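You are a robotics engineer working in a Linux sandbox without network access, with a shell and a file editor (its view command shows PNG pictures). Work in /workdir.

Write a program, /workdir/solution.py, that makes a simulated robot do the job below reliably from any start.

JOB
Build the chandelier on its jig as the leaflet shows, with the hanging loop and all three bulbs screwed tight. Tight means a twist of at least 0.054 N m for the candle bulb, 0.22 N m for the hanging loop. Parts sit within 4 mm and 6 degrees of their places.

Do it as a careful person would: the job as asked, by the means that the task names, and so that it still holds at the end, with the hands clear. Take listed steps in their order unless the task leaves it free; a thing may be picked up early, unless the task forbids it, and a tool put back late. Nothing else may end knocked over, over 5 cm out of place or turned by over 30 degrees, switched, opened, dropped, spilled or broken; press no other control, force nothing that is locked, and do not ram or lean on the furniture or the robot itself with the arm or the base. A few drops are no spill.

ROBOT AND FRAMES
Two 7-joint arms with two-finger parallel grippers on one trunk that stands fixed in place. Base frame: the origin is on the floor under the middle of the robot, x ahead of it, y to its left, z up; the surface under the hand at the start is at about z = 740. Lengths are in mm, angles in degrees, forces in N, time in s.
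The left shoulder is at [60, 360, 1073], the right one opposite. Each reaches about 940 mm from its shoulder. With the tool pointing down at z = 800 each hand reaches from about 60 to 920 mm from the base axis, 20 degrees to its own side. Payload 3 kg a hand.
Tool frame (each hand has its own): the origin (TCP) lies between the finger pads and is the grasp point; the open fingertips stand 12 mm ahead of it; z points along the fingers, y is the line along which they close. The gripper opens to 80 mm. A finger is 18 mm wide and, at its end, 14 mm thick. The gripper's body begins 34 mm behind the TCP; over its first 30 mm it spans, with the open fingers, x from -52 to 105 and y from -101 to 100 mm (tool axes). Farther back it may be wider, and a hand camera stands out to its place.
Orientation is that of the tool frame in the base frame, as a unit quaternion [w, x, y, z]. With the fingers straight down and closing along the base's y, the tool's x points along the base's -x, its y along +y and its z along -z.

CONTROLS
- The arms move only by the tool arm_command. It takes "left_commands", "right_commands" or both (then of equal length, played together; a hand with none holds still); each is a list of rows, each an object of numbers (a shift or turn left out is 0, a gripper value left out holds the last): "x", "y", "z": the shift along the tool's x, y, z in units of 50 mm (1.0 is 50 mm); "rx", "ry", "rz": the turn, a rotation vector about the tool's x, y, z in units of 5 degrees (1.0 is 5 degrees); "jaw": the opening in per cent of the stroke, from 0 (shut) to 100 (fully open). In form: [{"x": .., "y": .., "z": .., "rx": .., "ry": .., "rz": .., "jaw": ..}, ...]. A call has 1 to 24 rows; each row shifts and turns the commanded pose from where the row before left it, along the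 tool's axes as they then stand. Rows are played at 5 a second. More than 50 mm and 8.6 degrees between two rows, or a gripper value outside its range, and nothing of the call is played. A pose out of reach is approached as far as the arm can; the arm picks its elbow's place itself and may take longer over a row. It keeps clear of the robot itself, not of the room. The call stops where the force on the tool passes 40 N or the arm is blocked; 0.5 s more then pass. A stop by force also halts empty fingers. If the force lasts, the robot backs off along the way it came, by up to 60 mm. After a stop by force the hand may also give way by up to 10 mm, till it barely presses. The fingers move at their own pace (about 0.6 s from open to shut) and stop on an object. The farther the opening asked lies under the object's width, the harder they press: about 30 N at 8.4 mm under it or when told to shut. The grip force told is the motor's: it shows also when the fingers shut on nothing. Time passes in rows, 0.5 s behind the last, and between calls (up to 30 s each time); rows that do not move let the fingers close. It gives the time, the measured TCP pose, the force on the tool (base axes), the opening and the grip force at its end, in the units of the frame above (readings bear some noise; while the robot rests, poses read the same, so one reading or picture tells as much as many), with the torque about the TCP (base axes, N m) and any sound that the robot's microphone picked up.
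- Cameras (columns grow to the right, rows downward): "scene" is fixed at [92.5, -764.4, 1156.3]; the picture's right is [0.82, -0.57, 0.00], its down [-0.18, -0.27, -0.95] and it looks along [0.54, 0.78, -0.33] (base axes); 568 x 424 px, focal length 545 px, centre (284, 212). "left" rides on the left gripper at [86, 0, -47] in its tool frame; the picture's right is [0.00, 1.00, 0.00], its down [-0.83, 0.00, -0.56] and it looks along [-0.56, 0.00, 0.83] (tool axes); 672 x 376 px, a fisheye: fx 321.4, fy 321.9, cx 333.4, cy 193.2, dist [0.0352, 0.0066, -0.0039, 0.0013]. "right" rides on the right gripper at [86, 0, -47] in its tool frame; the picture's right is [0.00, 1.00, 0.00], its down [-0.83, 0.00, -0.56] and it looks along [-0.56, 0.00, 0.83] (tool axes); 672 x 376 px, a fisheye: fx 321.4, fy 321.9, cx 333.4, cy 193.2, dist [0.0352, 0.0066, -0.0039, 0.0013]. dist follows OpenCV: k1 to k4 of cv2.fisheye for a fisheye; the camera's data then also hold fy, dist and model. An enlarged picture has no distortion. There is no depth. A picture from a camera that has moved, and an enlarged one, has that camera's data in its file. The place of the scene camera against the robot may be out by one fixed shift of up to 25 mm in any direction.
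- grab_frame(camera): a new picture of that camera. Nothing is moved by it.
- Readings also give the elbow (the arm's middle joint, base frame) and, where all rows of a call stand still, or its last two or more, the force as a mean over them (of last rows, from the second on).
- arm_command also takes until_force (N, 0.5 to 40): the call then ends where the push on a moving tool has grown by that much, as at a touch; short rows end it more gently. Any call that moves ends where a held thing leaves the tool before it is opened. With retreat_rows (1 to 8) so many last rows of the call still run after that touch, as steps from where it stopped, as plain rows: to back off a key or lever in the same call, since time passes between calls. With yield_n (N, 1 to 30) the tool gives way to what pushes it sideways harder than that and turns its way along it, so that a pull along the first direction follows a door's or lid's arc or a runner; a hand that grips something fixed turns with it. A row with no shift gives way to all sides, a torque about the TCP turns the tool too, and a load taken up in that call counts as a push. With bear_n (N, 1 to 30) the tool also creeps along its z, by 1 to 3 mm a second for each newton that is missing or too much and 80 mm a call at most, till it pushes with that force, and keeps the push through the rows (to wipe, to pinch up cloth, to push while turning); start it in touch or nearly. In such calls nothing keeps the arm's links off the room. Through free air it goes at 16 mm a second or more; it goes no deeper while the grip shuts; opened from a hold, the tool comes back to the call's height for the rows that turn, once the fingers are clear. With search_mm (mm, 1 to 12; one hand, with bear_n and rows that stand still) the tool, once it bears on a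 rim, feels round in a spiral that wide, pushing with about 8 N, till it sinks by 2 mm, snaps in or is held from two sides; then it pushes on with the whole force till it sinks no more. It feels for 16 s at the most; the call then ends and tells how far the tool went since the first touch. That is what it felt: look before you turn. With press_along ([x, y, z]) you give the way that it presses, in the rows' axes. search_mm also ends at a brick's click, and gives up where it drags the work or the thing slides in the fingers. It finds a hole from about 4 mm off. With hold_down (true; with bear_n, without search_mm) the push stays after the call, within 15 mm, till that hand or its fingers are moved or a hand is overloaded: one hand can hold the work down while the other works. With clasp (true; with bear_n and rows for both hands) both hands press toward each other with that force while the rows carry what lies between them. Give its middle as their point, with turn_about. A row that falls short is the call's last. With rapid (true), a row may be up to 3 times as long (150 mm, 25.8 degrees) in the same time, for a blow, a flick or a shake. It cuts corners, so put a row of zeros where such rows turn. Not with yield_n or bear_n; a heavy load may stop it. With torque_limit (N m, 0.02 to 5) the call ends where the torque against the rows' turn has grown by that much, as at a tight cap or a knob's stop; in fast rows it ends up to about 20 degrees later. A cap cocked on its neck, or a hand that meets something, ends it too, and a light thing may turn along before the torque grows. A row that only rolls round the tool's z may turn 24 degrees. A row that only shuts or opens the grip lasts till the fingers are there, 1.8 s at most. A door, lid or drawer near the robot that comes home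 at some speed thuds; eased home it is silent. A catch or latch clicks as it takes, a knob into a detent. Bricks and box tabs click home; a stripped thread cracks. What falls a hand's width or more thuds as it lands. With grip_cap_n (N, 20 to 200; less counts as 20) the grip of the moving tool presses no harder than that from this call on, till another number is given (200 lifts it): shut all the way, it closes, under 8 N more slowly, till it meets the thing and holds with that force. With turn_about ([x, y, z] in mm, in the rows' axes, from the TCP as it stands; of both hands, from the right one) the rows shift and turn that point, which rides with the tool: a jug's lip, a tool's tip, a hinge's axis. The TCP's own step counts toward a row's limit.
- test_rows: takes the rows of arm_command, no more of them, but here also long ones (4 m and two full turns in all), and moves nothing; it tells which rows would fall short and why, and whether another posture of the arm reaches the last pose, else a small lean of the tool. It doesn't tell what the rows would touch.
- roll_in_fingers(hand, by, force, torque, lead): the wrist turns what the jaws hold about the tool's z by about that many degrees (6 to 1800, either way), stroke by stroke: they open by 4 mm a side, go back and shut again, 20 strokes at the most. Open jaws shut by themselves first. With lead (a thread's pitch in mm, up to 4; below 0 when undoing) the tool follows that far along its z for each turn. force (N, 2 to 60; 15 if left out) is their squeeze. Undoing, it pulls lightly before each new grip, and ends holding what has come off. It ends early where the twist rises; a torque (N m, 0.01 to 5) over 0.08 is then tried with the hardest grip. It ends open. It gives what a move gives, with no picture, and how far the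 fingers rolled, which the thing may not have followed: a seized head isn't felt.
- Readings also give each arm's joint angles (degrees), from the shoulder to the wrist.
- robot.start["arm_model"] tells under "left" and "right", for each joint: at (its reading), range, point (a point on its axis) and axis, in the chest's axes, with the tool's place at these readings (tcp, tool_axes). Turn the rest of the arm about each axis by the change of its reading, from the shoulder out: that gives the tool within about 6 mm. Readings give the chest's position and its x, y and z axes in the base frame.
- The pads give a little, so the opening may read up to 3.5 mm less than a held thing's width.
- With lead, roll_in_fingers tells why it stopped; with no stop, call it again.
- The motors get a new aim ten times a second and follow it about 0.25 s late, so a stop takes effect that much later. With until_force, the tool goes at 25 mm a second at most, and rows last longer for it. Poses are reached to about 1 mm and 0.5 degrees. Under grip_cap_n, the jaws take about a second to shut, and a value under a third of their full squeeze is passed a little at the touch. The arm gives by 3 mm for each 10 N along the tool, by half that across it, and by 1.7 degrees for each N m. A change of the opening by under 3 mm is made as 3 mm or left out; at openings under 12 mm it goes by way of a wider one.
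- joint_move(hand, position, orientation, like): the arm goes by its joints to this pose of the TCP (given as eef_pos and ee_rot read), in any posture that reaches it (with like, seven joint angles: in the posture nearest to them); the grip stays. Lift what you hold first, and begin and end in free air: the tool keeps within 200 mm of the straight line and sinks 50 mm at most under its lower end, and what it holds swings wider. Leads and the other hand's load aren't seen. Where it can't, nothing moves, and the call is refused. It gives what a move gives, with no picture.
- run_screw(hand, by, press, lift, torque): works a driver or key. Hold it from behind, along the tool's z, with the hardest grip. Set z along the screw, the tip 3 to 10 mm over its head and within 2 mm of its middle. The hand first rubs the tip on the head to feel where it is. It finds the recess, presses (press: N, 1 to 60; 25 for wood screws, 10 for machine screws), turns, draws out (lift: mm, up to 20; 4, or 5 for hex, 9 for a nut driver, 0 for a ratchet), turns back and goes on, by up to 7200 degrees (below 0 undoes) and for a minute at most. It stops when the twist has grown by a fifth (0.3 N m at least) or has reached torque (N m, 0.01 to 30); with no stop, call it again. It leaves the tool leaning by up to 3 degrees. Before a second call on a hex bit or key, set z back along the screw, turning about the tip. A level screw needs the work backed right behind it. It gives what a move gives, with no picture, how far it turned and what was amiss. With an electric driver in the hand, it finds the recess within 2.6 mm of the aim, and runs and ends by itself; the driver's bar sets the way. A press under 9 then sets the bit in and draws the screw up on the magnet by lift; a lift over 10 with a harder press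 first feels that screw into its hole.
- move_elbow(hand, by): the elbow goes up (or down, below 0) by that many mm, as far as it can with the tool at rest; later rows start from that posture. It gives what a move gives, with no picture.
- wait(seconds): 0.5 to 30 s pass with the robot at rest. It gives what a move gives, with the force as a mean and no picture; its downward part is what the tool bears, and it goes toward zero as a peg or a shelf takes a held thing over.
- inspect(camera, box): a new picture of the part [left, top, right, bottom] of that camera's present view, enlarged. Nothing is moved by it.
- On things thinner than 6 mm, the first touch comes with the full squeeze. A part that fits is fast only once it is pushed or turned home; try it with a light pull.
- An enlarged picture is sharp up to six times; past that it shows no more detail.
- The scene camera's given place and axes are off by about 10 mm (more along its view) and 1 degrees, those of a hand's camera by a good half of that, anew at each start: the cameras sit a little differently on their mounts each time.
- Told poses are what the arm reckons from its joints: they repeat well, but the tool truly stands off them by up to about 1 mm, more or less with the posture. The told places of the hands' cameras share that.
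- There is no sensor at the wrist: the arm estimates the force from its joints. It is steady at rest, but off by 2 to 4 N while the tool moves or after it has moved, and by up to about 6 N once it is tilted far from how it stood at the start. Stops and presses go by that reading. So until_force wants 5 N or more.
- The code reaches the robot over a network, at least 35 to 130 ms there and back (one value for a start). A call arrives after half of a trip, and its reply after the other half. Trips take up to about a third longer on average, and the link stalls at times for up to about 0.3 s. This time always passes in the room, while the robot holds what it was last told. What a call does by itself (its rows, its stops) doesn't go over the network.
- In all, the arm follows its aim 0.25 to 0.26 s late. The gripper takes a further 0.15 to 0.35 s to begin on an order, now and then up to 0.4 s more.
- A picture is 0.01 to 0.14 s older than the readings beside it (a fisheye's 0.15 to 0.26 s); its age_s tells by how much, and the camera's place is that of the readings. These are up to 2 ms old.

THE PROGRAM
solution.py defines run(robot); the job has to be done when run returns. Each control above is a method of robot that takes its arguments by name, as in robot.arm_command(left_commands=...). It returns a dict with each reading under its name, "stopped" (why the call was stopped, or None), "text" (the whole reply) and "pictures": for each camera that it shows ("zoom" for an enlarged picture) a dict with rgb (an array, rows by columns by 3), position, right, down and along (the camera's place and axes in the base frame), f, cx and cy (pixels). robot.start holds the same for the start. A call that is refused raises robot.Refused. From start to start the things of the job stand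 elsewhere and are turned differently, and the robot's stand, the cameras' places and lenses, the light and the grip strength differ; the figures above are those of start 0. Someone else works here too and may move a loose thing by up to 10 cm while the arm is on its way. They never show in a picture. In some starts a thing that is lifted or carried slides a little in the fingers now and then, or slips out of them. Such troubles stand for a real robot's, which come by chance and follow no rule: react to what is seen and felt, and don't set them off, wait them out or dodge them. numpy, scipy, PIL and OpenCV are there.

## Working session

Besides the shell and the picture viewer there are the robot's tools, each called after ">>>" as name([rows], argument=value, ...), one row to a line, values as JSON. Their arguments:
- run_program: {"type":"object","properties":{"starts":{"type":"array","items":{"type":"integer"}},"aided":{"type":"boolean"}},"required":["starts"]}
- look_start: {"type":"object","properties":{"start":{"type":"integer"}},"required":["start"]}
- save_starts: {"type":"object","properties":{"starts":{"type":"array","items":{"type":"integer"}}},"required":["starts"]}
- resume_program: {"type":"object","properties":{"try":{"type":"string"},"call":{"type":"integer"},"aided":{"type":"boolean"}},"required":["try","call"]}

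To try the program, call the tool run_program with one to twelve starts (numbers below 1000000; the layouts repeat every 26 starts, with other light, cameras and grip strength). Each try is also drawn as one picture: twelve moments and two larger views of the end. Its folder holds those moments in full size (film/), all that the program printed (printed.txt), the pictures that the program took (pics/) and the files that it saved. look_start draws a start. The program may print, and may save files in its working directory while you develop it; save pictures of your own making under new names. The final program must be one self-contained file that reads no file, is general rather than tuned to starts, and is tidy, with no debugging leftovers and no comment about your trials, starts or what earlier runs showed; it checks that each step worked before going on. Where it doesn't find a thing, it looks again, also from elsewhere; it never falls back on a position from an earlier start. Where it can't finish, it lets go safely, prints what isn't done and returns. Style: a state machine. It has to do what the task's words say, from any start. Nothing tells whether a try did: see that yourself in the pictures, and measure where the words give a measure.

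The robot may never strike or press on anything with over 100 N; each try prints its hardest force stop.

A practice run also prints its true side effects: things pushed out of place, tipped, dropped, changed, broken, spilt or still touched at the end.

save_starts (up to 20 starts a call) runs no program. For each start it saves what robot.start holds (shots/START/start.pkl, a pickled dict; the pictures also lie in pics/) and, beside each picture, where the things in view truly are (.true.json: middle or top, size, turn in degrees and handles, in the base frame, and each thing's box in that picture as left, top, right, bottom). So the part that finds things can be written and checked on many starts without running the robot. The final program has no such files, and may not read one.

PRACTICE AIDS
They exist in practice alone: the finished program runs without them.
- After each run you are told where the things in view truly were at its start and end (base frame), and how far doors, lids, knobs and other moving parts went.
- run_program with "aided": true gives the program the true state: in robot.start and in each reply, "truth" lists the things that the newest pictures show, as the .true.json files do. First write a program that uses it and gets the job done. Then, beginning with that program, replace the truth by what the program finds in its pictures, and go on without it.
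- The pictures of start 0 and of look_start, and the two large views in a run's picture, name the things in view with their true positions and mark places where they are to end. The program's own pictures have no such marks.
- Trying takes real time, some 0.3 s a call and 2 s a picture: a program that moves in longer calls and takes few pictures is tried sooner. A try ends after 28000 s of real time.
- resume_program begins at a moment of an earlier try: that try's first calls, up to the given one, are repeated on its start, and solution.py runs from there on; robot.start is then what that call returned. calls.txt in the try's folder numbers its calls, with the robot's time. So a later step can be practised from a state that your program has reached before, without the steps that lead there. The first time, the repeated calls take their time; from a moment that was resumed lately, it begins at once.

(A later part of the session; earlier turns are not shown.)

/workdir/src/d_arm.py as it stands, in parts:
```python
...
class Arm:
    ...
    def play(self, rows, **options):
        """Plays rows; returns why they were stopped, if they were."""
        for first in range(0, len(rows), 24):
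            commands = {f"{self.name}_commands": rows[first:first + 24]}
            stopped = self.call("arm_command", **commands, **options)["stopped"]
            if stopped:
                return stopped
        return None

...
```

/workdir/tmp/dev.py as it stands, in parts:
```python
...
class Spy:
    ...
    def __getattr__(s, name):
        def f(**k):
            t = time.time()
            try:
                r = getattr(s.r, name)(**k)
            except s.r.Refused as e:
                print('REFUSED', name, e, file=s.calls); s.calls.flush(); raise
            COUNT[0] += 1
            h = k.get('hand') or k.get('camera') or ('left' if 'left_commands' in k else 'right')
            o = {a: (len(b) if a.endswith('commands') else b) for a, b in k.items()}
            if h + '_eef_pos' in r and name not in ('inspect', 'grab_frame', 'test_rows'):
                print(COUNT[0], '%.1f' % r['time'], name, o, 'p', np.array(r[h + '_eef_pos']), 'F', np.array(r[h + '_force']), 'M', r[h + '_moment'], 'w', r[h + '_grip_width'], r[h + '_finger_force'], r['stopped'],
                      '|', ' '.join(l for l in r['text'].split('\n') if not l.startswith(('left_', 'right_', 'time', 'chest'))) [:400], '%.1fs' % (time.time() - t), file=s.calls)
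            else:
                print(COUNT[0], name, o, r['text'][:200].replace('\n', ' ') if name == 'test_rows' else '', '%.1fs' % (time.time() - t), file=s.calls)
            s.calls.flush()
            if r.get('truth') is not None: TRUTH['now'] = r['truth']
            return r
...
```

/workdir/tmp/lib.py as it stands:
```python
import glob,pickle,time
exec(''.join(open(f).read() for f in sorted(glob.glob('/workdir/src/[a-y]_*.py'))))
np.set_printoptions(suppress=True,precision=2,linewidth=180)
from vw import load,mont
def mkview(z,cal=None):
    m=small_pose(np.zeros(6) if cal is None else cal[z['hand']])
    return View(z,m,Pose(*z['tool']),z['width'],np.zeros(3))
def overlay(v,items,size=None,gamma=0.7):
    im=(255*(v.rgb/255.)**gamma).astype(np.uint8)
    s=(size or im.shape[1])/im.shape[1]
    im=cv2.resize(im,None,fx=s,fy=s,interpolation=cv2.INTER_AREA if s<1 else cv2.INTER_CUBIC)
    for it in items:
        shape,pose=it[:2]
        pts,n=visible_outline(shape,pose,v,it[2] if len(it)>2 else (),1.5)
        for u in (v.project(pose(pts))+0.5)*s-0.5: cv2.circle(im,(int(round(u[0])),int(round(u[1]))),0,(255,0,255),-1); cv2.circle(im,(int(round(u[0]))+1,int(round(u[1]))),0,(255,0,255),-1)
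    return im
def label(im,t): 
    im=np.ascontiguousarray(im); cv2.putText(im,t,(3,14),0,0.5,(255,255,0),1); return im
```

View /workdir/runs/023_start0/film.png

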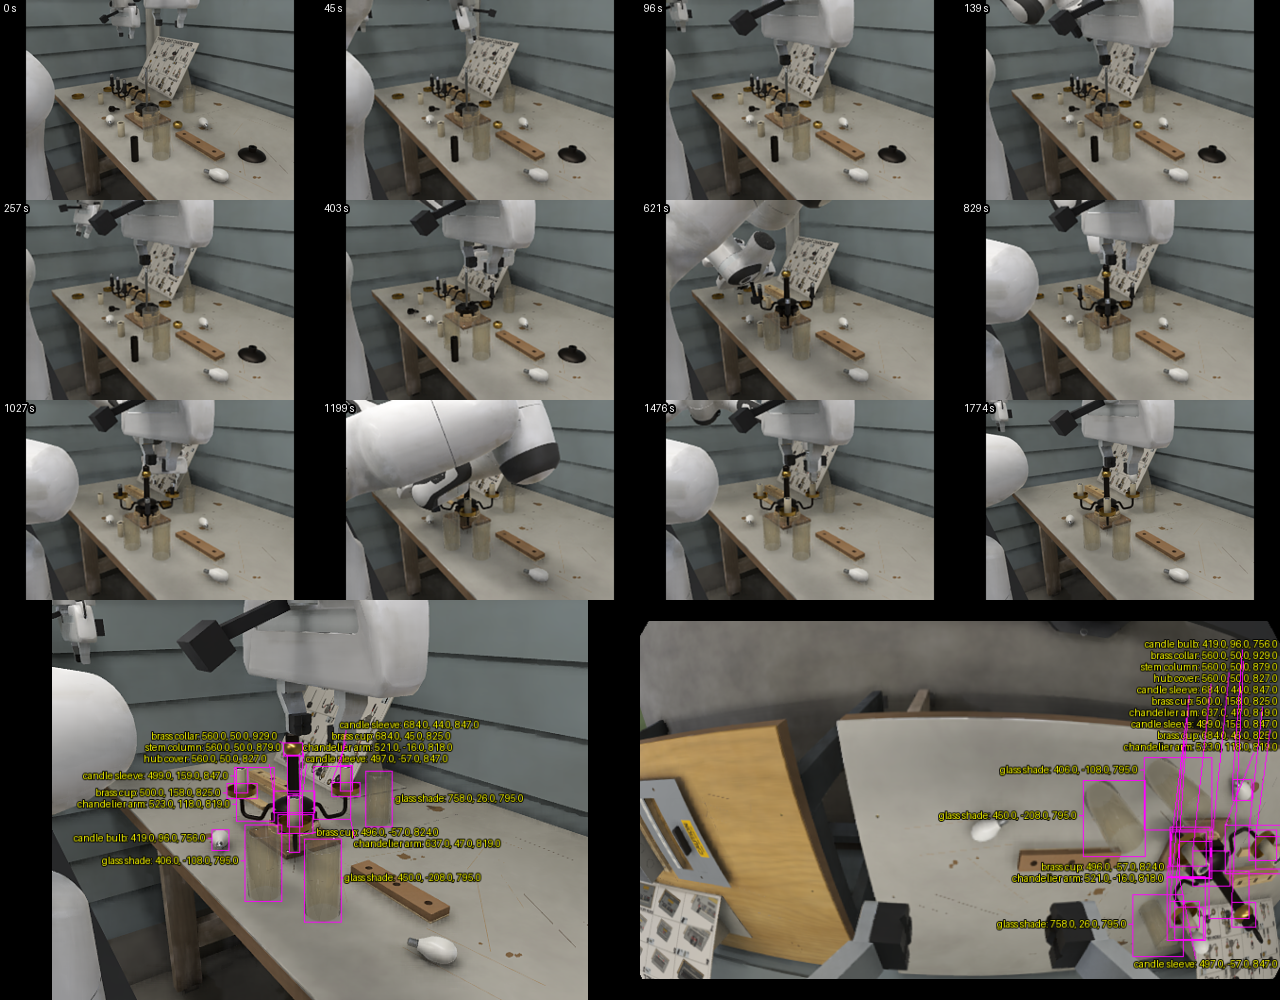

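```bash
cd /workdir/runs/023_start0; awk '$1>=410 && $1<=552' calls_dev.txt | sed -e "s/'left_commands'/L/; s/'right_commands'/R/; s/arm_command/ac/" | cut -c1-170 | awk 'NR<45 || NR>118'
```

```text
410 inspect {'camera': 'left', 'box': [233, 202, 438, 376]}  1.0s
411 test_rows {R: 22} every row is in reach 0.3s
412 635.8 ac {R: 22} p [ 300.3 -419.7 1081.7] F [ 0.5 -0.8  0.6] M [0.0, -0.03, 0.02] w 41.0 0.1 None | right joints allow a turn about the tool's z of: [110.0, -250.0] 3
413 636.8 ac {R: 2} p [ 300.3 -419.6 1081.7] F [ 0.6 -0.8  0.6] M [-0.01, -0.03, 0.03] w 41.0 0.0 None | right joints allow a turn about the tool's z of: [110.0, -250.0] 
414 test_rows {L: 21} every row is in reach 0.1s
415 642.4 ac {L: 24} p [505.8  82.  980.6] F [-0.1 -0.3 -0.1] M [-0.12, 0.04, -0.03] w 32.6 30.1 None | left joints allow a turn about the tool's z of: [210.0, -110.0] 3.
416 645.7 ac {L: 13} p [ 556.4   50.6 1006. ] F [-2.   1.3 -0.6] M [-0.31, -0.09, 0.1] w 32.6 30.1 None | left joints allow a turn about the tool's z of: [270.0, -60.0] 2
417 646.7 ac {L: 2} p [ 556.4   50.5 1006. ] F [-0.9  1.5 -0.2] M [-0.33, 0.03, 0.06] w 32.6 29.6 None | left joints allow a turn about the tool's z of: [270.0, -60.0] 0.
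418 inspect {'camera': 'left', 'box': [228, 203, 433, 376]}  0.8s
419 inspect {'camera': 'left', 'box': [302, 167, 364, 267]}  0.9s
420 648.1 ac {L: 1} p [ 556.4   48.4 1005.7] F [-2.5  0.2  0.6] M [-0.16, -0.14, 0.08] w 32.6 29.5 None | left joints allow a turn about the tool's z of: [270.0, -60.0] 0
421 649.0 ac {L: 1} p [557.4  48.4 999.3] F [-0.3 -0.1  1.2] M [0.07, -0.08, 0.06] w 32.6 30.2 None | left joints allow a turn about the tool's z of: [270.0, -60.0] 0.5s
422 649.8 ac {L: 1} p [557.8  49.2 990.8] F [-1.4  2.5  1.1] M [-0.25, -0.21, 0.19] w 32.6 30.1 None | left joints allow a turn about the tool's z of: [270.0, -60.0] 0.5s
423 650.6 ac {L: 1} p [556.   48.4 987.3] F [-1.   0.1  1.8] M [0.1, 0.0, 0.06] w 32.6 29.7 None | left joints allow a turn about the tool's z of: [270.0, -60.0] 0.5s
424 652.0 ac {L: 5, 'until_force': 5} p [556.1  48.5 983.6] F [-0.9  1.5  1.2] M [-0.16, -0.16, 0.15] w 32.6 29.7 stopped in row 3 (left hand): the force on the tool chan
425 669.2 ac {L: 2, 'bear_n': 5, 'search_mm': 3, 'press_along': [np.float64(-0.11300761566486056), np.float64(0.015137899714107495), np.float64(0.99347879836159)]} p [558
426 670.1 ac {L: 1} p [558.8  47.6 980.4] F [-2.6  6.9  7.3] M [-0.09, 0.01, -0.01] w 32.6 30.0 None | left joints allow a turn about the tool's z of: [270.0, -60.0] 0.8s
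427 677.9 ac {L: 24, 'torque_limit': 0.25} p [555.6  48.2 980. ] F [2.9 1.7 4.9] M [-0.04, -0.07, -0.09] w 32.6 29.3 None | left joints allow a turn about the tool's z of
428 679.8 ac {L: 1} p [556.1  48.8 979.7] F [-0.7  2.5  1.5] M [-0.23, -0.2, 0.0] w 45.6 0.0 None | left joints allow a turn about the tool's z of: [160.0, -200.0] 1.6s
429 683.3 ac {L: 14} p [555.6  48.8 989.3] F [-0.9 -0.3  0.7] M [0.11, -0.13, -0.02] w 45.6 0.0 None | left joints allow a turn about the tool's z of: [240.0, -90.0] 1.4s
430 684.1 ac {L: 1} p [556.2  48.2 990.9] F [-0.8 -0.3  1.4] M [0.23, -0.13, -0.06] w 45.6 0.0 None | left joints allow a turn about the tool's z of: [240.0, -90.0] 0.4s
431 685.7 ac {L: 1} p [556.2  48.6 990.8] F [0.2 2.4 1.5] M [0.18, -0.02, 0.0] w 5.6 30.0 None | left joints allow a turn about the tool's z of: [240.0, -90.0] 1.6s
432 686.6 ac {L: 1} p [556.2  48.6 990.8] F [0.5 2.3 1.5] M [0.19, -0.01, -0.01] w 5.6 30.5 None | left joints allow a turn about the tool's z of: [240.0, -90.0] 1.3s
433 692.4 ac {L: 24, 'torque_limit': 0.25} p [557.4  48.7 991.2] F [1.3 3.3 2.7] M [0.01, -0.07, -0.05] w 5.6 29.7 None | left joints allow a turn about the tool's z of: 
434 698.2 ac {L: 24, 'torque_limit': 0.25} p [557.   47.8 990.5] F [0.4 0.7 0.6] M [-0.11, -0.05, -0.06] w 5.6 29.6 None | left joints allow a turn about the tool's z of:
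435 699.5 ac {L: 1} p [556.9  47.9 990.5] F [-2.1  3.4  2.2] M [-0.32, -0.15, -0.02] w 45.6 0.0 None | left joints allow a turn about the tool's z of: [10.0, -320.0] 1.2s
436 705.0 ac {L: 24} p [557.3  46.9 989.9] F [-1.6 -0.3  3. ] M [-0.04, -0.22, -0.09] w 45.6 0.1 None | left joints allow a turn about the tool's z of: [180.0, -150.0] 2.
437 705.8 ac {L: 1} p [557.1  47.1 989.9] F [0.6 0.  0.5] M [0.06, 0.09, -0.07] w 45.6 0.0 None | left joints allow a turn about the tool's z of: [190.0, -170.0] 0.6s
438 706.6 ac {L: 1} p [557.   48.5 989.5] F [-1.   0.2  1.5] M [0.04, -0.16, -0.02] w 45.6 0.2 None | left joints allow a turn about the tool's z of: [190.0, -170.0] 0.4s
439 707.9 ac {L: 1} p [557.6  49.1 989.9] F [1.5 1.  1.5] M [0.03, -0.17, -0.06] w 5.5 30.3 None | left joints allow a turn about the tool's z of: [190.0, -170.0] 1.2s
440 708.7 ac {L: 1} p [557.9  49.  989.8] F [1.4 2.2 2.7] M [-0.03, -0.11, -0.04] w 5.5 30.1 None | left joints allow a turn about the tool's z of: [190.0, -170.0] 1.0s
441 714.5 ac {L: 24, 'torque_limit': 0.25} p [557.5  47.  989.7] F [0.8 3.8 3. ] M [-0.17, -0.11, -0.14] w 5.5 29.6 None | left joints allow a turn about the tool's z of:
442 719.2 ac {L: 12, 'torque_limit': 0.25} p [556.3  47.  989.5] F [-1.2  3.9  3. ] M [-0.02, -0.25, 0.03] w 5.5 29.9 None | left joints allow a turn about the tool's z o
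443 721.7 ac {L: 1} p [556.5  48.  989.4] F [-1.7 -1.3  2.9] M [0.26, -0.03, 0.02] w 45.5 0.2 None | left joints allow a turn about the tool's z of: [10.0, -320.0] 2.7s
444 727.2 ac {L: 24} p [556.   48.3 989.3] F [-1.1  0.4  3.3] M [0.04, -0.29, 0.06] w 45.5 0.0 None | left joints allow a turn about the tool's z of: [190.0, -150.0] 3.2s
445 728.0 ac {L: 1} p [555.8  48.2 989.6] F [-1.2  1.6  1.7] M [0.09, -0.24, 0.07] w 45.5 0.0 None | left joints allow a turn about the tool's z of: [190.0, -140.0] 0.6s
446 728.8 ac {L: 1} p [556.3  49.6 988.2] F [-1.7  0.3  2.5] M [0.11, -0.38, 0.05] w 45.5 0.2 None | left joints allow a turn about the tool's z of: [190.0, -140.0] 0.5s
447 730.5 ac {L: 1} p [556.9  50.1 988.6] F [-0.3  1.3  0.6] M [0.09, -0.43, 0.07] w 5.6 30.4 None | left joints allow a turn about the tool's z of: [190.0, -140.0] 1.8s
448 731.3 ac {L: 1} p [557.   50.  988.6] F [-0.5  1.5  0.6] M [0.1, -0.44, 0.08] w 5.6 30.6 None | left joints allow a turn about the tool's z of: [190.0, -140.0] 1.3s
449 736.7 ac {L: 24, 'torque_limit': 0.25} p [557.5  48.4 988.5] F [2.7 2.  3.7] M [0.14, 0.03, 0.01] w 5.6 30.2 None | left joints allow a turn about the tool's z of: [8
450 739.8 ac {L: 12, 'torque_limit': 0.25} p [555.8  47.9 988.4] F [2.  1.3 0.7] M [0.11, 0.01, -0.01] w 5.6 30.8 None | left joints allow a turn about the tool's z of: [
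451 741.0 ac {L: 1} p [555.   47.6 987.5] F [-1.5  0.7 -0.2] M [0.08, -0.04, -0.05] w 45.6 0.1 None | left joints allow a turn about the tool's z of: [10.0, -320.0] 1.1s
452 746.5 ac {L: 24} p [555.6  48.6 988.5] F [-1.1  0.6  0.7] M [0.07, 0.01, -0.09] w 45.6 0.0 None | left joints allow a turn about the tool's z of: [190.0, -150.0] 2.6s
453 747.3 ac {L: 1} p [555.7  48.6 988.8] F [-1.3  0.4  1.6] M [0.01, -0.27, -0.02] w 45.6 0.1 None | left joints allow a turn about the tool's z of: [190.0, -140.0] 0.6s
528 907.6 ac {L: 1} p [558.1  50.  982.9] F [-0.5  2.8  2.5] M [-0.16, -0.23, -0.01] w 5.6 30.1 None | left joints allow a turn about the tool's z of: [160.0, -180.0] 1.1
529 908.5 ac {L: 1} p [558.3  50.2 982.8] F [-2.   1.4  2. ] M [-0.12, -0.39, 0.04] w 5.6 30.2 None | left joints allow a turn about the tool's z of: [150.0, -180.0] 1.1s
530 913.9 ac {L: 24, 'torque_limit': 0.25} p [557.7  47.5 982.9] F [ 3.   1.4 -0.6] M [0.19, 0.11, -0.12] w 5.6 29.9 None | left joints allow a turn about the tool's z of
531 915.8 ac {L: 4, 'torque_limit': 0.25} p [557.3  47.6 982.8] F [-0.7  1.6  0.3] M [-0.01, -0.14, 0.07] w 5.6 30.4 None | left joints allow a turn about the tool's z of
532 917.2 ac {L: 1} p [556.6  47.  982.6] F [-1.6  0.3  0. ] M [0.03, 0.02, -0.03] w 45.6 0.1 None | left joints allow a turn about the tool's z of: [10.0, -320.0] 1.9s
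533 922.6 ac {L: 24} p [556.9  49.  984.3] F [-2.3  0.9  3.1] M [-0.07, -0.21, -0.14] w 45.6 0.2 None | left joints allow a turn about the tool's z of: [190.0, -150.0] 3.
534 923.5 ac {L: 1} p [557.1  49.2 984.6] F [-1.1  0.9  1.4] M [0.06, -0.19, -0.04] w 45.6 0.0 None | left joints allow a turn about the tool's z of: [200.0, -140.0] 0.7s
535 924.3 ac {L: 1} p [557.5  48.  983.2] F [-0.9  2.1  3.2] M [-0.16, -0.15, -0.03] w 45.6 0.1 None | left joints allow a turn about the tool's z of: [190.0, -140.0] 0.4
536 925.5 ac {L: 1} p [558.2  48.5 983.4] F [0.3 2.8 1.4] M [-0.11, -0.34, 0.01] w 5.5 30.3 None | left joints allow a turn about the tool's z of: [190.0, -140.0] 1.1s
537 926.3 ac {L: 1} p [558.5  48.5 983.3] F [-0.5  3.3  3.6] M [-0.08, -0.34, 0.01] w 5.5 30.3 None | left joints allow a turn about the tool's z of: [190.0, -140.0] 1.7s
538 929.9 ac {L: 24, 'torque_limit': 0.25} p [557.9  49.1 983.4] F [1.5 2.  1.8] M [-0.22, -0.06, -0.05] w 5.5 30.1 stopped in row 11 (left hand): the torque grew by the 
539 930.8 ac {L: 1} p [558.2  49.1 983.3] F [0.9 2.4 2. ] M [-0.16, -0.03, 0.18] w 5.3 30.1 None | left joints allow a turn about the tool's z of: [150.0, -190.0] 1.0s
540 931.6 ac {L: 1} p [558.   49.5 983.3] F [0.7 1.5 1.8] M [-0.08, -0.18, 0.2] w 5.5 29.7 None | left joints allow a turn about the tool's z of: [140.0, -190.0] 1.0s
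541 932.4 ac {L: 1} p [558.4  49.4 983.3] F [-1.4  3.1  3. ] M [-0.06, -0.37, 0.05] w 5.5 29.7 None | left joints allow a turn about the tool's z of: [140.0, -190.0] 1.1s
542 933.3 ac {L: 1} p [558.1  49.4 983.3] F [0.5 1.8 1.8] M [0.16, -0.17, 0.16] w 5.5 30.1 None | left joints allow a turn about the tool's z of: [140.0, -190.0] 1.1s
543 934.1 ac {L: 1} p [558.2  49.3 983.3] F [0.1 1.8 1.9] M [0.11, -0.11, 0.13] w 5.5 29.4 None | left joints allow a turn about the tool's z of: [140.0, -190.0] 1.0s
544 934.9 ac {L: 1} p [558.2  49.1 983.4] F [0.4 0.8 1. ] M [0.3, -0.1, 0.22] w 5.5 30.3 None | left joints allow a turn about the tool's z of: [140.0, -190.0] 1.0s
545 935.8 ac {L: 1} p [558.2  48.9 983.4] F [0.3 2.3 0. ] M [0.06, -0.23, 0.21] w 5.5 30.6 None | left joints allow a turn about the tool's z of: [140.0, -200.0] 1.0s
546 936.6 ac {L: 1} p [557.7  49.  983.4] F [1.  3.  1.8] M [0.0, -0.11, 0.15] w 5.5 29.9 None | left joints allow a turn about the tool's z of: [140.0, -200.0] 1.2s
547 938.4 ac {L: 24, 'torque_limit': 0.25} p [558.2  49.3 983.3] F [1.5 1.7 0.4] M [-0.17, -0.06, 0.17] w 5.5 29.5 stopped in row 5 (left hand): the torque grew by the am
548 939.2 ac {L: 1} p [558.3  49.2 983.3] F [ 2.3  1.5 -0.4] M [0.03, -0.04, 0.28] w 5.5 29.6 None | left joints allow a turn about the tool's z of: [120.0, -220.0] 1.3s
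549 940.1 ac {L: 1} p [558.3  49.1 983.3] F [0.8 1.9 1.3] M [-0.01, -0.21, 0.51] w 5.6 30.3 None | left joints allow a turn about the tool's z of: [110.0, -220.0] 1.3s
550 941.3 ac {L: 1} p [557.6  48.2 983. ] F [-0.9  2.2  2.1] M [-0.09, -0.07, -0.03] w 45.6 0.2 None | left joints allow a turn about the tool's z of: [110.0, -220.0] 1.0
551 942.9 ac {L: 5} p [ 557.4   48.5 1021. ] F [-2.1  2.8 -0.4] M [-0.22, -0.03, -0.26] w 45.6 0.0 None | left joints allow a turn about the tool's z of: [110.0, -220.0] 
552 inspect {'camera': 'left', 'box': [281, 151, 389, 311]}  1.3s
```

```bash
cd /workdir/runs/023_start0; awk '/## hand_over call 393/,/## fetch call 552/' dev.txt | cut -c1-200; awk '/## insert call 734/,/## search call 907/' dev.txt | cut -c1-200 | head -40; awk '/## put_aside call 170/,/## plan call 206/' dev.txt | cut -c1-200 | head -20
```

```text
## hand_over call 393 t 607.1 loop 
   fit loop [398] at [407.9 116.7 886.7] d [-0.3 -1.1 -0.1] r [ 0.3 -0.  -0.1] score 0.33
   fit loop [398] at [407.9 116.1 886.4] d [-0.3 -1.7 -0.3] r [ 0.1 -0.  -0.2] score 0.36
   fit loop [403] at [407.6 116.1 886.2] d [-0.3 -0.7 -0.5] r [0.3 0.3 0.8] score 0.47
   fit loop [410] at [406.4 116.5 886.4] d [-1.6  0.3  0.4] r [ 0.3  0.1 -0.2] score 0.45
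   fit loop [410] at [406.4 116.6 886.5] d [-1.6  0.4  0.4] r [ 0.2  0.1 -0.3] score 0.44
   truth []
## insert call 410 t 630.2 loop 
   fit loop [418] at [557.5  49.7 975.1] d [-2.   0.6  0.3] r [-0.   1.1 -1. ] score 0.40
   fit loop [418] at [556.9  49.4 975. ] d [-2.6  0.3  0.1] r [-1.   2.8 -1.1] score 0.48
   fit hub [419] at [558.1  48.5 739.9] d [-0.7 -1.6 -0. ] r [-0. -0. -0.] score 0.48
   truth []
## screw call 425 t 669.2 loop 
   fit loop [552] at [557.7  49.7 938.9] d [-1.1  1.6 -1.4] r [1.  1.  0.3] score 0.44
   truth []
## plan call 552 t 942.9 loop 
   PLAN cup [593.5 504.  740.1] left az 60 tilt 10 Hold(height=15, width=60) left seat 4.3
## fetch call 552 t 942.9 cup 
## insert call 734 t 1209.6 bulb 
   fit bulb [742] at [683.9  49.3 893.8] d [-2.4  0.7 -0.7] r [-0.3  0.7 -0. ] score 0.56
   fit bulb [742] at [684.   49.6 893. ] d [-2.3  1.  -1.5] r [-0.7  1.6 -0.1] score 0.51
   fit arm [743] at [684.4  48.7 762.3] d [0.9 1.1 0.1] r [-0. -0.  0.] score 0.42
   truth [([419.0, 96.0, 756.0], -26.0, 90)]
## screw call 748 t 1230.0 bulb 
   fit bulb [813] at [683.7  47.4 861. ] d [-2.6 -1.7  2.7] r [ 0.5  0.3 -0. ] score 0.51
   fit bulb [814] at [684.4  47.7 860.9] d [-1.9 -1.4  2.6] r [ 0.9 -0.4 -0. ] score 0.49
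   fit bulb [814] at [684.1  47.8 862.5] d [-2.1 -1.3 -1.7] r [ 0.3 -1.1 -0. ] score 0.68
   fit bulb [814] at [685.3  49.3 866.5] d [-1.   0.2 -3.7] r [ 0.1 -0.7  0. ] score 0.13
   fit bulb [814] at [686.   49.5 873.8] d [-0.2  0.4 -2.5] r [-0.3 -0.1  0. ] score 0.12
## recover call 814 t 1355.9 bulb TROUBLE: the bulb is not down on its seat
## plan call 815 t 1358.1 bulb 
## screw call 815 t 1358.1 bulb 
   fit bulb [825] at [685.9  47.8 862.2] d [ 1.8  0.  -0.3] r [-0.4  0.5 -0. ] score 0.82
   fit bulb [834] at [686.   47.1 862.6] d [-0.3 -2.   4.3] r [ 0.3 -0.3 -0. ] score 0.85
   fit bulb [835] at [685.9  47.4 862.6] d [-0.3 -1.7  4.3] r [ 0.5 -0.3 -0. ] score 0.83
   fit bulb [835] at [685.9  47.4 862.7] d [-0.3 -1.7 -1.6] r [ 0.5 -0.3 -0. ] score 0.84
   fit bulb [835] at [686.6  47.9 864.5] d [ 0.3 -1.2 -5.7] r [ 1.2  0.1 -0. ] score 0.49
   fit bulb [835] at [686.1  50.  875.5] d [-0.2  0.9 -0.7] r [-0.7 -0.   0. ] score 0.14
## recover call 835 t 1389.0 bulb TROUBLE: the bulb is not down on its seat
## plan call 836 t 1391.1 bulb 
## screw call 836 t 1391.1 bulb 
   fit bulb [846] at [684.3  46.  862.5] d [-1.7 -1.4 -0.2] r [-0.1 -0.6 -0. ] score 0.89
   fit bulb [855] at [685.   46.3 860. ] d [-1.3 -2.8  1.7] r [-0.3  0.2  0. ] score 0.44
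   fit bulb [856] at [684.4  46.7 862.1] d [-1.9 -2.4  3.8] r [ 0.7 -1.  -0. ] score 0.85
   fit bulb [856] at [684.4  46.7 862.2] d [-1.9 -2.4 -2.1] r [ 0.7 -1.1 -0. ] score 0.86
   fit bulb [856] at [686.   48.2 867.1] d [-0.2 -0.9 -3.2] r [ 0.8 -0.1 -0. ] score 0.11
   fit bulb [856] at [686.5  48.  875. ] d [ 0.3 -1.1 -1.3] r [ 0.6  0.2 -0. ] score 0.08
## recover call 856 t 1420.0 bulb TROUBLE: the bulb is not down on its seat
## plan call 857 t 1422.0 bulb 
## screw call 857 t 1422.0 bulb 
   fit bulb [867] at [686.   46.6 862.4] d [ 1.6 -0.1  0.2] r [-0.3  0.2  0. ] score 0.85
   fit bulb [878] at [685.8  45.6 862.8] d [-0.5 -3.5  4.5] r [ 0.5 -0.6 -0. ] score 0.83
   fit bulb [879] at [685.7  45.9 862.9] d [-0.5 -3.2  4.6] r [ 0.9 -0.6 -0. ] score 0.83
   fit bulb [879] at [685.7  45.9 862.9] d [-0.6 -3.2 -1.4] r [ 0.9 -0.6 -0. ] score 0.84
   fit bulb [879] at [686.1  47.7 869.4] d [-0.2 -1.4 -0.9] r [ 1.  -0.1 -0. ] score 0.20
   fit bulb [879] at [686.6  48.8 874. ] d [ 0.3 -0.3 -2.3] r [ 0.2  0.3 -0. ] score 0.10
## recover call 879 t 1454.0 bulb TROUBLE: the bulb is not down on its seat
## plan call 880 t 1456.0 bulb 
## put_aside call 170 t 283.8 arm 
   fit loop [174] at [383.5 231.4 784. ] d [-0.6 -0.3 -0.2] r [ 0.1  0.1 -0.8] score 0.37
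   fit loop [174] at [383.2 231.3 784.1] d [-0.8 -0.4 -0.1] r [-0.1  0.2 -0.5] score 0.38
   fit loop [179] at [384.9 228.6 756.9] d [ 1.5 -2.4  0.2] r [-1.1  0.2  1.2] score 0.32
## recover call 179 t 295.6 arm TROUBLE: the loop is not where it should be
## search call 180 t 297.2 arm 
   fit sleeve [205, 194, 189, 199] at [476.2 330.2 740.1] d [ 0.4  0.7 -0.1] r [-0. -0. -0.] score 0.68
   fit loop [205, 194, 199, 189] at [385.3 228.7 756.6] d [-1.   0.6 -0.1] r [ 0.8  1.8 -6.6] score 0.66
   fit loop [205, 194, 199, 189] at [440.  257.6 756.3] d [-2.9 -0.8 -0.4] r [ 0.6 -0.3  0.8] score 0.29
   fit loop [205, 194, 199, 189] at [624.1 244.5 756.8] d [-0.8 -0.2  0.1] r [ 0.3 -0.8 -1.3] score 0.31
   fit loop [205, 194, 199, 189] at [417.6 243.3 740. ] d [ 0.  -1.4  0. ] r [-0.   0.  -2.3] score 0.25
   fit loop [189, 199, 194, 205] at [393.1 233.  740. ] d [-0.4  0.3 -0. ] r [-0.  -0.  -2.4] score 0.29
   fit loop [205, 194, 199, 189] at [612.2 243.5 740. ] d [-0.3 -1.2 -0. ] r [ 0.  -0.   0.3] score 0.20
## plan call 206 t 338.3 arm 
```

```bash
cd /workdir/runs/023_start0; cat > /workdir/tmp/cl.py <<'E'
import sys,re,glob
run=glob.glob('/workdir/runs/%s*'%sys.argv[1])[0] if '_' not in sys.argv[1] else '/workdir/runs/'+sys.argv[1].replace('_','_start')
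a,b=int(sys.argv[2]),int(sys.argv[3])
for l in open(run+'/calls_dev.txt'):
    w=l.split()
    if not w[0].isdigit(): print(l[:150]); continue
    if a<=int(w[0])<=b:
        l=l.replace("'left_commands': ",'L').replace("'right_commands': ",'R').replace('arm_command ','').replace(' None |','|').replace("'",'')
        l=re.sub(r"\w+ joints allow a turn about the tool's z of: \[[^\]]*\]",'',l)
        l=re.sub(r", press_along: \[[^\]]*\]",'',l); l=re.sub(r' +',' ',l); l=re.sub(r' \d+\.\ds$','',l.strip())
        l=l.replace('the force on the tool changed by as much as was asked','FORCE').replace('the torque grew by the amount asked','TORQUE')
        l=re.sub(r"stopped in row (\d+) \(\w+ hand\): ",r'@\1 ',l)
        if 'test_rows' in l and 'every row' in l: continue
        print(l[:int(sys.argv[4]) if len(sys.argv)>4 else 135])
E
python3 /workdir/tmp/cl.py 023 424 425 600;  python3 /workdir/tmp/cl.py 023 744 835; grep -c . calls.txt; tail -3 calls.txt; cat /workdir/tmp/show.py
```

```text
424 652.0 {L5, until_force: 5} p [556.1 48.5 983.6] F [-0.9 1.5 1.2] M [-0.16, -0.16, 0.15] w 32.6 29.7 @3 FORCE; the commanded pose now lies on the rows line, as far along as the tool got | left joints allow a turn about the tools z of: [270.0, -60.0] @3 FORCE; the commanded pose now lies on the rows line, as far along as the tool got
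425 669.2 {L2, bear_n: 5, search_mm: 3} p [558.8 47.6 980.4] F [-1.8 6.9 6.2] M [-0.06, 0.21, -0.09] w 32.6 30.4| left joints allow a turn about the tools z of: [270.0, -60.0] the left tool went since the first touch: [2.9, -0.8, -3.1]
744 1225.7 {L1} p [686.7 51.2 934.1] F [-2.9 1.2 0.5] M [-0.17, -0.31, 0.21] w 30.7 30.3| left joints allow a turn about the tools z of
745 1226.7 {L1} p [686.2 50.8 926.8] F [-1.2 0. 2.7] M [0.18, -0.05, 0.22] w 30.7 30.5| left joints allow a turn about the tools z of: 
746 1227.5 {L1} p [687.5 51.4 920.3] F [-1.6 -0.5 2.8] M [0.19, -0.26, 0.2] w 30.7 30.1| left joints allow a turn about the tools z of:
747 1228.3 {L1} p [686.8 50.1 915.8] F [-1.7 0.6 4. ] M [0.1, -0.24, 0.14] w 30.7 29.5| left joints allow a turn about the tools z of: 
748 1230.0 {L5, until_force: 5} p [686.7 49.8 907.2] F [-0.7 0.6 6.7] M [0.08, 0.01, 0.24] w 30.7 30.1| left joints allow a turn about 
749 1230.8 {L1} p [686.7 50.1 907.2] F [ 1.1 -0.1 9. ] M [0.11, 0.09, 0.24] w 30.7 29.5| left joints allow a turn about the tools z of:
750 1232.3 {L1} p [686.5 50. 907.4] F [-2.4 0.5 3.1] M [-0.03, -0.36, 0.17] w 47.7 0.0| left joints allow a turn about the tools z of: 
751 1233.3 {L2} p [686. 50.6 903.9] F [-1. 1.2 1.9] M [-0.01, -0.25, 0.15] w 47.7 0.1| left joints allow a turn about the tools z of: [
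752 1234.2 {L1} p [686. 50.6 904. ] F [-1.1 1.1 1.7] M [-0.01, -0.26, 0.15] w 47.7 0.1| left joints allow a turn about the tools z of: 
753 1235.9 {L1} p [686. 50.5 904.7] F [-1. 0. 3.6] M [0.07, -0.27, 0.03] w 30.7 29.9| left joints allow a turn about the tools z of: [3
754 1236.7 {L1} p [686. 50.5 904.7] F [-1. 0. 3.6] M [0.08, -0.28, 0.04] w 30.7 29.9| left joints allow a turn about the tools z of: [3
755 1241.7 {L18, torque_limit: 0.25} p [684.2 48.4 905.4] F [-0.7 0.2 9.6] M [-0.15, -0.02, -0.09] w 30.7 30.2| left joints allow a tur
756 1243.4 {L1} p [684.3 48.6 905.2] F [-2.5 1.9 1.2] M [-0.23, -0.26, -0.04] w 47.7 0.0| left joints allow a turn about the tools z of
757 1248.0 {L20} p [682.4 49. 906.1] F [-0.6 -0.8 0.8] M [0.05, -0.17, 0.08] w 47.7 0.0| left joints allow a turn about the tools z of:
758 1248.8 {L1} p [683.4 48.8 906.1] F [-1.6 0.6 0.4] M [-0.14, -0.22, 0.06] w 47.7 0.0| left joints allow a turn about the tools z of:
759 1250.6 {L1} p [683.8 49.1 906.2] F [-1.4 -1.2 1.1] M [0.07, -0.22, 0.08] w 31.1 29.8| left joints allow a turn about the tools z of
760 1251.4 {L1} p [683.8 49.1 906.2] F [-1.3 -1.2 0.8] M [0.05, -0.21, 0.08] w 31.1 30.1| left joints allow a turn about the tools z of
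761 1255.6 {L18, torque_limit: 0.25} p [683.3 50.6 906. ] F [ 2.9 -1.3 7.2] M [-0.1, 0.32, 0.08] w 31.1 29.7| left joints allow a turn 
762 1257.1 {L1} p [683.4 50.7 905.9] F [-1.3 -0.3 2.1] M [-0.02, -0.22, 0.03] w 48.2 0.2| left joints allow a turn about the tools z of
763 1261.7 {L20} p [683.3 51.4 904.7] F [-0.9 0.7 1.5] M [-0.07, -0.12, 0.04] w 48.2 0.1| left joints allow a turn about the tools z of
764 1262.5 {L1} p [684.8 50.8 905.5] F [-1. 0. -0.6] M [-0.16, -0.09, -0.04] w 48.2 0.1| left joints allow a turn about the tools z of:
765 1264.5 {L1} p [685. 51. 905.4] F [-0.3 0.6 1.8] M [-0.18, -0.04, -0.01] w 31.2 29.9| left joints allow a turn about the tools z of:
766 1265.3 {L1} p [685. 51. 905.4] F [-0.4 0.3 1.7] M [-0.16, -0.06, -0.01] w 31.2 30.5| left joints allow a turn about the tools z of:
767 1270.3 {L18, torque_limit: 0.25} p [683.3 49.1 905. ] F [1.5 1.1 6.6] M [-0.15, 0.19, -0.12] w 31.2 30.0| left joints allow a turn 
768 1272.0 {L1} p [683.5 48.9 904.7] F [-1.2 -0.1 2.6] M [0.09, -0.14, -0.14] w 48.2 0.1| left joints allow a turn about the tools z of
769 1276.6 {L20} p [685. 49.5 903.1] F [-1.6 -0.6 1.1] M [0.02, -0.38, 0.08] w 48.2 0.1| left joints allow a turn about the tools z of:
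770 1277.5 {L1} p [684.2 49.4 904.1] F [-0.7 1.4 -1.4] M [-0.14, -0.21, 0.04] w 48.2 0.0| left joints allow a turn about the tools z of
771 1279.2 {L1} p [683.9 48.7 903.9] F [-0.9 0.6 1.7] M [-0.06, -0.19, -0.02] w 30.9 29.7| left joints allow a turn about the tools z o
772 1280.0 {L1} p [683.9 48.7 903.9] F [-1. 0.3 1.8] M [-0.03, -0.21, -0.02] w 30.9 30.5| left joints allow a turn about the tools z of
773 1285.0 {L18, torque_limit: 0.25} p [683.3 51.9 904.5] F [ 3.6 -1.5 8.1] M [-0.12, 0.06, 0.01] w 30.9 29.6| left joints allow a turn
774 1287.1 {L1} p [683.6 52. 904.3] F [-0.7 -1.1 3.1] M [0.08, -0.07, -0.05] w 47.9 0.0| left joints allow a turn about the tools z of:
775 1291.8 {L20} p [683.1 51. 901.8] F [-2. 0.3 1.1] M [0.06, -0.17, 0.08] w 47.9 0.1| left joints allow a turn about the tools z of: [
776 1292.6 {L1} p [683.8 50.5 903.5] F [-1.1 0.8 2.5] M [0.03, -0.1, -0.01] w 47.9 0.0| left joints allow a turn about the tools z of: 
777 1294.3 {L1} p [683.7 51. 903.1] F [-0.2 0. 0.8] M [0.09, -0.07, -0.03] w 30.8 30.3| left joints allow a turn about the tools z of: 
778 1295.2 {L1} p [683.7 51. 903.1] F [-0.1 0. 0.8] M [0.1, -0.06, -0.03] w 30.8 30.3| left joints allow a turn about the tools z of: [
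779 1299.8 {L18, torque_limit: 0.25} p [684.5 51.5 902.2] F [-7.8 0.4 1.1] M [-0.14, -0.09, -0.07] w 30.8 29.6| left joints allow a tur
780 1301.1 {L1} p [685.4 52.2 903.4] F [-1.1 1.4 2.2] M [-0.19, -0.17, -0.19] w 47.7 0.0| left joints allow a turn about the tools z of
781 1305.8 {L20} p [685.9 51.4 901.5] F [-1.2 1.5 1.2] M [-0.15, -0.24, 0.11] w 47.7 0.0| left joints allow a turn about the tools z of
782 1306.7 {L1} p [686.1 49.6 902.8] F [-0.3 1.6 2.5] M [-0.24, -0.09, 0.09] w 47.7 0.2| left joints allow a turn about the tools z of:
783 1308.4 {L1} p [685.6 49.8 902.7] F [-2. 0.2 0.7] M [-0.06, -0.23, 0.07] w 30.9 29.7| left joints allow a turn about the tools z of:
784 1309.2 {L1} p [685.8 49.8 902.5] F [-1.5 0.3 2.4] M [-0.06, -0.18, 0.06] w 30.9 30.1| left joints allow a turn about the tools z of
785 1313.9 {L18, torque_limit: 0.25} p [683.3 50.6 903.2] F [2.7 0.7 4.6] M [0.03, -0.03, -0.12] w 30.9 30.0| left joints allow a turn 
786 1315.9 {L1} p [683.4 50.6 903.2] F [0.6 0.6 0.1] M [0.16, -0.05, -0.09] w 48.0 0.1| left joints allow a turn about the tools z of: 
787 1320.6 {L20} p [683.4 49.6 900. ] F [-2.8 1. 1.9] M [0.04, -0.38, 0.18] w 48.0 0.1| left joints allow a turn about the tools z of: 
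788 1321.4 {L1} p [684.4 49.1 901.4] F [-2.3 2. 0.4] M [-0.13, -0.24, 0.16] w 48.0 0.0| left joints allow a turn about the tools z of: 
789 1323.2 {L1} p [684.4 49.1 901.4] F [-1.3 1.5 1.8] M [-0.06, -0.11, 0.06] w 31.6 29.6| left joints allow a turn about the tools z of
790 1324.0 {L1} p [684.4 49.1 901.4] F [-1.1 1.6 1.7] M [-0.07, -0.09, 0.06] w 31.6 30.6| left joints allow a turn about the tools z of
791 1328.4 {L18, torque_limit: 0.25} p [684. 51.8 901.3] F [0.9 0.9 5.2] M [-0.11, 0.15, 0.01] w 31.6 29.8| left joints allow a turn ab
792 1329.7 {L1} p [683.7 52.1 899.9] F [0. 0.8 2.8] M [0.02, 0.09, 0.08] w 47.6 0.0| left joints allow a turn about the tools z of: [18
793 1334.3 {L20} p [684.6 52.5 899. ] F [-1.7 0.4 1.3] M [-0.04, -0.28, 0.02] w 47.6 0.1| left joints allow a turn about the tools z of
794 1335.1 {L1} p [684. 50.6 899.9] F [-1.7 2.4 1.7] M [-0.2, -0.29, 0.0] w 47.6 0.0| left joints allow a turn about the tools z of: [3
795 1336.8 {L1} p [683.9 50.4 900. ] F [1.6 1.8 3.6] M [-0.15, 0.07, -0.11] w 30.8 30.3| left joints allow a turn about the tools z of:
796 1337.7 {L1} p [683.9 50.4 900. ] F [1.5 1.6 3.4] M [-0.14, 0.06, -0.1] w 30.8 30.5| left joints allow a turn about the tools z of: 
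797 1341.4 {L18, torque_limit: 0.25} p [684.1 50.5 899.5] F [ 1.1 -0.2 1.4] M [0.02, 0.2, -0.08] w 30.8 29.8 @9 TORQUE; the commanded p
798 1342.2 {L1} p [684.1 50.5 899.5] F [0.6 0.6 2.6] M [-0.03, 0.04, -0.12] w 30.8 29.6| left joints allow a turn about the tools z of:
799 1343.1 {L1} p [684.1 50.5 899.5] F [-0.6 -0.5 2.9] M [-0.01, -0.12, -0.04] w 30.8 29.5| left joints allow a turn about the tools z 
800 1343.9 {L1} p [684.1 50.4 899.4] F [-1.7 -0.6 1. ] M [-0.01, -0.23, 0.04] w 30.8 30.0| left joints allow a turn about the tools z o
801 1344.7 {L1} p [684.2 50.3 899.4] F [-0.7 1.5 3.1] M [-0.21, -0.1, 0.03] w 30.8 29.5| left joints allow a turn about the tools z of:
802 1345.6 {L1} p [684.2 50.2 899.4] F [ 1.4 -0.3 2.8] M [-0.07, 0.09, -0.04] w 30.8 30.0| left joints allow a turn about the tools z o
803 1346.4 {L1} p [684.2 50.1 899.4] F [0.1 0.7 1.8] M [-0.16, 0.06, 0.09] w 30.8 30.1| left joints allow a turn about the tools z of: 
804 1347.2 {L1} p [684.3 50.2 899.4] F [-1.5 -0.6 2.7] M [0.08, -0.11, 0.05] w 30.8 30.2| left joints allow a turn about the tools z of
805 1348.0 {L1} p [684.3 50.1 899.3] F [-0.4 -0.1 2.3] M [0.01, -0.05, 0.08] w 30.8 30.2| left joints allow a turn about the tools z of
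806 1349.5 {L9, torque_limit: 0.25} p [683.9 50.3 899.3] F [-1. 0.7 2.3] M [0.06, -0.13, -0.01] w 30.7 29.9 @4 TORQUE; the commanded po
807 1350.3 {L1} p [684. 50.2 899.2] F [1.7 0.2 2.4] M [0.11, -0.01, 0.02] w 30.7 29.6| left joints allow a turn about the tools z of: [
808 1351.2 {L1} p [684. 50. 899.2] F [-0.5 -1.1 1.8] M [0.1, -0.1, 0.04] w 30.7 29.7| left joints allow a turn about the tools z of: [2
809 1352.0 {L1} p [684.1 49.8 899.1] F [-0.7 -1.7 3.6] M [0.04, -0.14, 0.14] w 30.7 30.0| left joints allow a turn about the tools z of
810 1352.8 {L1} p [684.1 49. 899.1] F [-1.7 -1.2 1.5] M [-0.02, -0.11, 0.49] w 30.7 29.8| left joints allow a turn about the tools z of
811 1354.0 {L1} p [683.7 49.7 899.2] F [-1.1 1.6 1. ] M [-0.02, -0.2, 0.04] w 47.7 0.2| left joints allow a turn about the tools z of: 
812 1355.9 {L6} p [683.5 49.9 953.6] F [-1.5 -0.1 1.7] M [0.07, -0.13, -0.14] w 47.7 0.1| left joints allow a turn about the tools z of
813 inspect {camera: left, box: [273, 160, 403, 310]}
814 inspect {camera: left, box: [274, 166, 403, 339]}
815 1358.1 wait {seconds: 0.5} p [ 300.4 -421.6 1079.4] F [-1.3 -1.4 -0.6] M [0.21, -0.37, 0.01] w 25.3 0.0|
816 1359.4 {R1} p [ 300.4 -421.6 1079.4] F [-1.3 -1.4 -0.6] M [0.21, -0.37, 0.02] w 48.4 0.0| right joints allow a turn about the tools
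818 1365.8 {L24} p [ 299.7 520. 1076.8] F [-1.2 -1.3 1.7] M [0.11, -0.35, -0.04] w 47.7 0.1| left joints allow a turn about the tools z
819 1367.8 {L3} p [ 299. 520.4 1077.1] F [ 0.3 -1. 2.4] M [0.11, -0.22, -0.01] w 47.7 0.1| left joints allow a turn about the tools z o
820 1368.8 {L2} p [ 299. 520.3 1077.1] F [ 0.2 -1. 2.5] M [0.11, -0.22, -0.01] w 47.7 0.0| left joints allow a turn about the tools z o
822 1374.5 {R24} p [655.4 9.1 974.3] F [-1. 0.3 0.5] M [-0.07, -0.21, 0.01] w 48.4 0.2| right joints allow a turn about the tools z of:
823 1376.1 {R5} p [687.9 48.6 962.1] F [-0.1 0. -0.9] M [0.03, -0.09, 0.09] w 48.4 0.0| right joints allow a turn about the tools z of:
824 1377.1 {R2} p [687.9 48.6 962.1] F [-0.3 0.1 -0.8] M [0.01, -0.1, 0.09] w 48.4 0.1| right joints allow a turn about the tools z of:
825 inspect {camera: right, box: [286, 168, 416, 316]}
826 1380.5 {R12, until_force: 8} p [686.2 47.4 903.2] F [-0.3 0.3 -1.2] M [0.03, -0.14, 0.24] w 48.4 0.1| right joints allow a turn abo
827 1381.4 {R1} p [686.2 47.4 903.4] F [-0.3 0.2 -1.4] M [0.04, -0.14, 0.24] w 48.4 0.1| right joints allow a turn about the tools z of
828 1382.4 {R2} p [686.2 47.4 903.4] F [-0.2 0.3 -1.3] M [0.03, -0.13, 0.24] w 48.4 0.0| right joints allow a turn about the tools z of
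829 1383.2 {R1} p [686.2 47.4 903.4] F [-0.4 0.4 -1.3] M [0.05, -0.13, 0.19] w 48.4 0.2| right joints allow a turn about the tools z of
830 1385.2 {R1} p [686.7 47.6 902.7] F [-0.5 0.2 -1.2] M [0.05, -0.17, 0.22] w 31.1 29.7| right joints allow a turn about the tools z o
831 1386.0 {R1} p [686.7 47.6 902.7] F [-0.5 0.2 -1.2] M [0.05, -0.18, 0.22] w 31.1 29.9| right joints allow a turn about the tools z o
832 1387.2 {R1} p [686.7 47.6 902.6] F [-0.3 0.2 -1.2] M [0.03, -0.17, 0.19] w 48.2 0.1| right joints allow a turn about the tools z of
833 1389.0 {R6} p [686. 48.1 957.4] F [-0.2 -1.1 -0.6] M [0.16, -0.17, 0.04] w 48.2 0.1| right joints allow a turn about the tools z of
834 inspect {camera: right, box: [288, 169, 408, 302]}
835 inspect {camera: right, box: [291, 174, 408, 326]}
1107
1105 1768.8 s test_rows
1106 1772.6 s arm_command
1107 1773.6 s arm_command
import sys
from lib import *
def loadv(run,n):
    z=pickle.load(open('/workdir/runs/%s/v%04d.pkl'%(run,n),'rb')); z['rgb']=cv2.imdecode(z['jpg'],1)[:,:,::-1].copy()
    v=View(z,Pose(*z['mount']),Pose(*z['tool']),z['width'],z.get('bias',np.zeros(3))); v.n=n; return v
SHAPES['hub']=Shape(HEXAGON,STEM); SHAPES['stem']=Shape(STEM)
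def show(run,ns,cols=3,size=500,out='/workdir/tmp/a.png',fit=True):
    try: F=pickle.load(open('/workdir/runs/%s/fits.pkl'%run,'rb'))
    except Exception: F=[]
    ims=[]
    for n in ns:
        v=loadv(run,n)
        items={}
        for f in F:
            if n in f[1] and f[0] in SHAPES and fit: items[(f[0],tuple((f[3][0]/15).round()))]=(SHAPES[f[0]],Pose(*f[3]))
        s=size*v.rgb.shape[1]/max(v.rgb.shape[:2])
        ims.append(label(overlay(v,list(items.values()),s),str(n)))
    mont(ims,cols,out)
if __name__=='__main__':
    a=sys.argv
    show(a[1],[int(x) for x in a[4:] if x!='-'],int(a[2]),int(a[3]),fit='-' not in a)
```

```bash
cd /workdir/tmp; sed -i "s/joints allow a turn about the tool's z of/joints allow a turn about the tools z of/" cl.py; python3 show.py 023_start0 4 400 742 743 813 825 418 419 552 179
```

```text
(no output)
```

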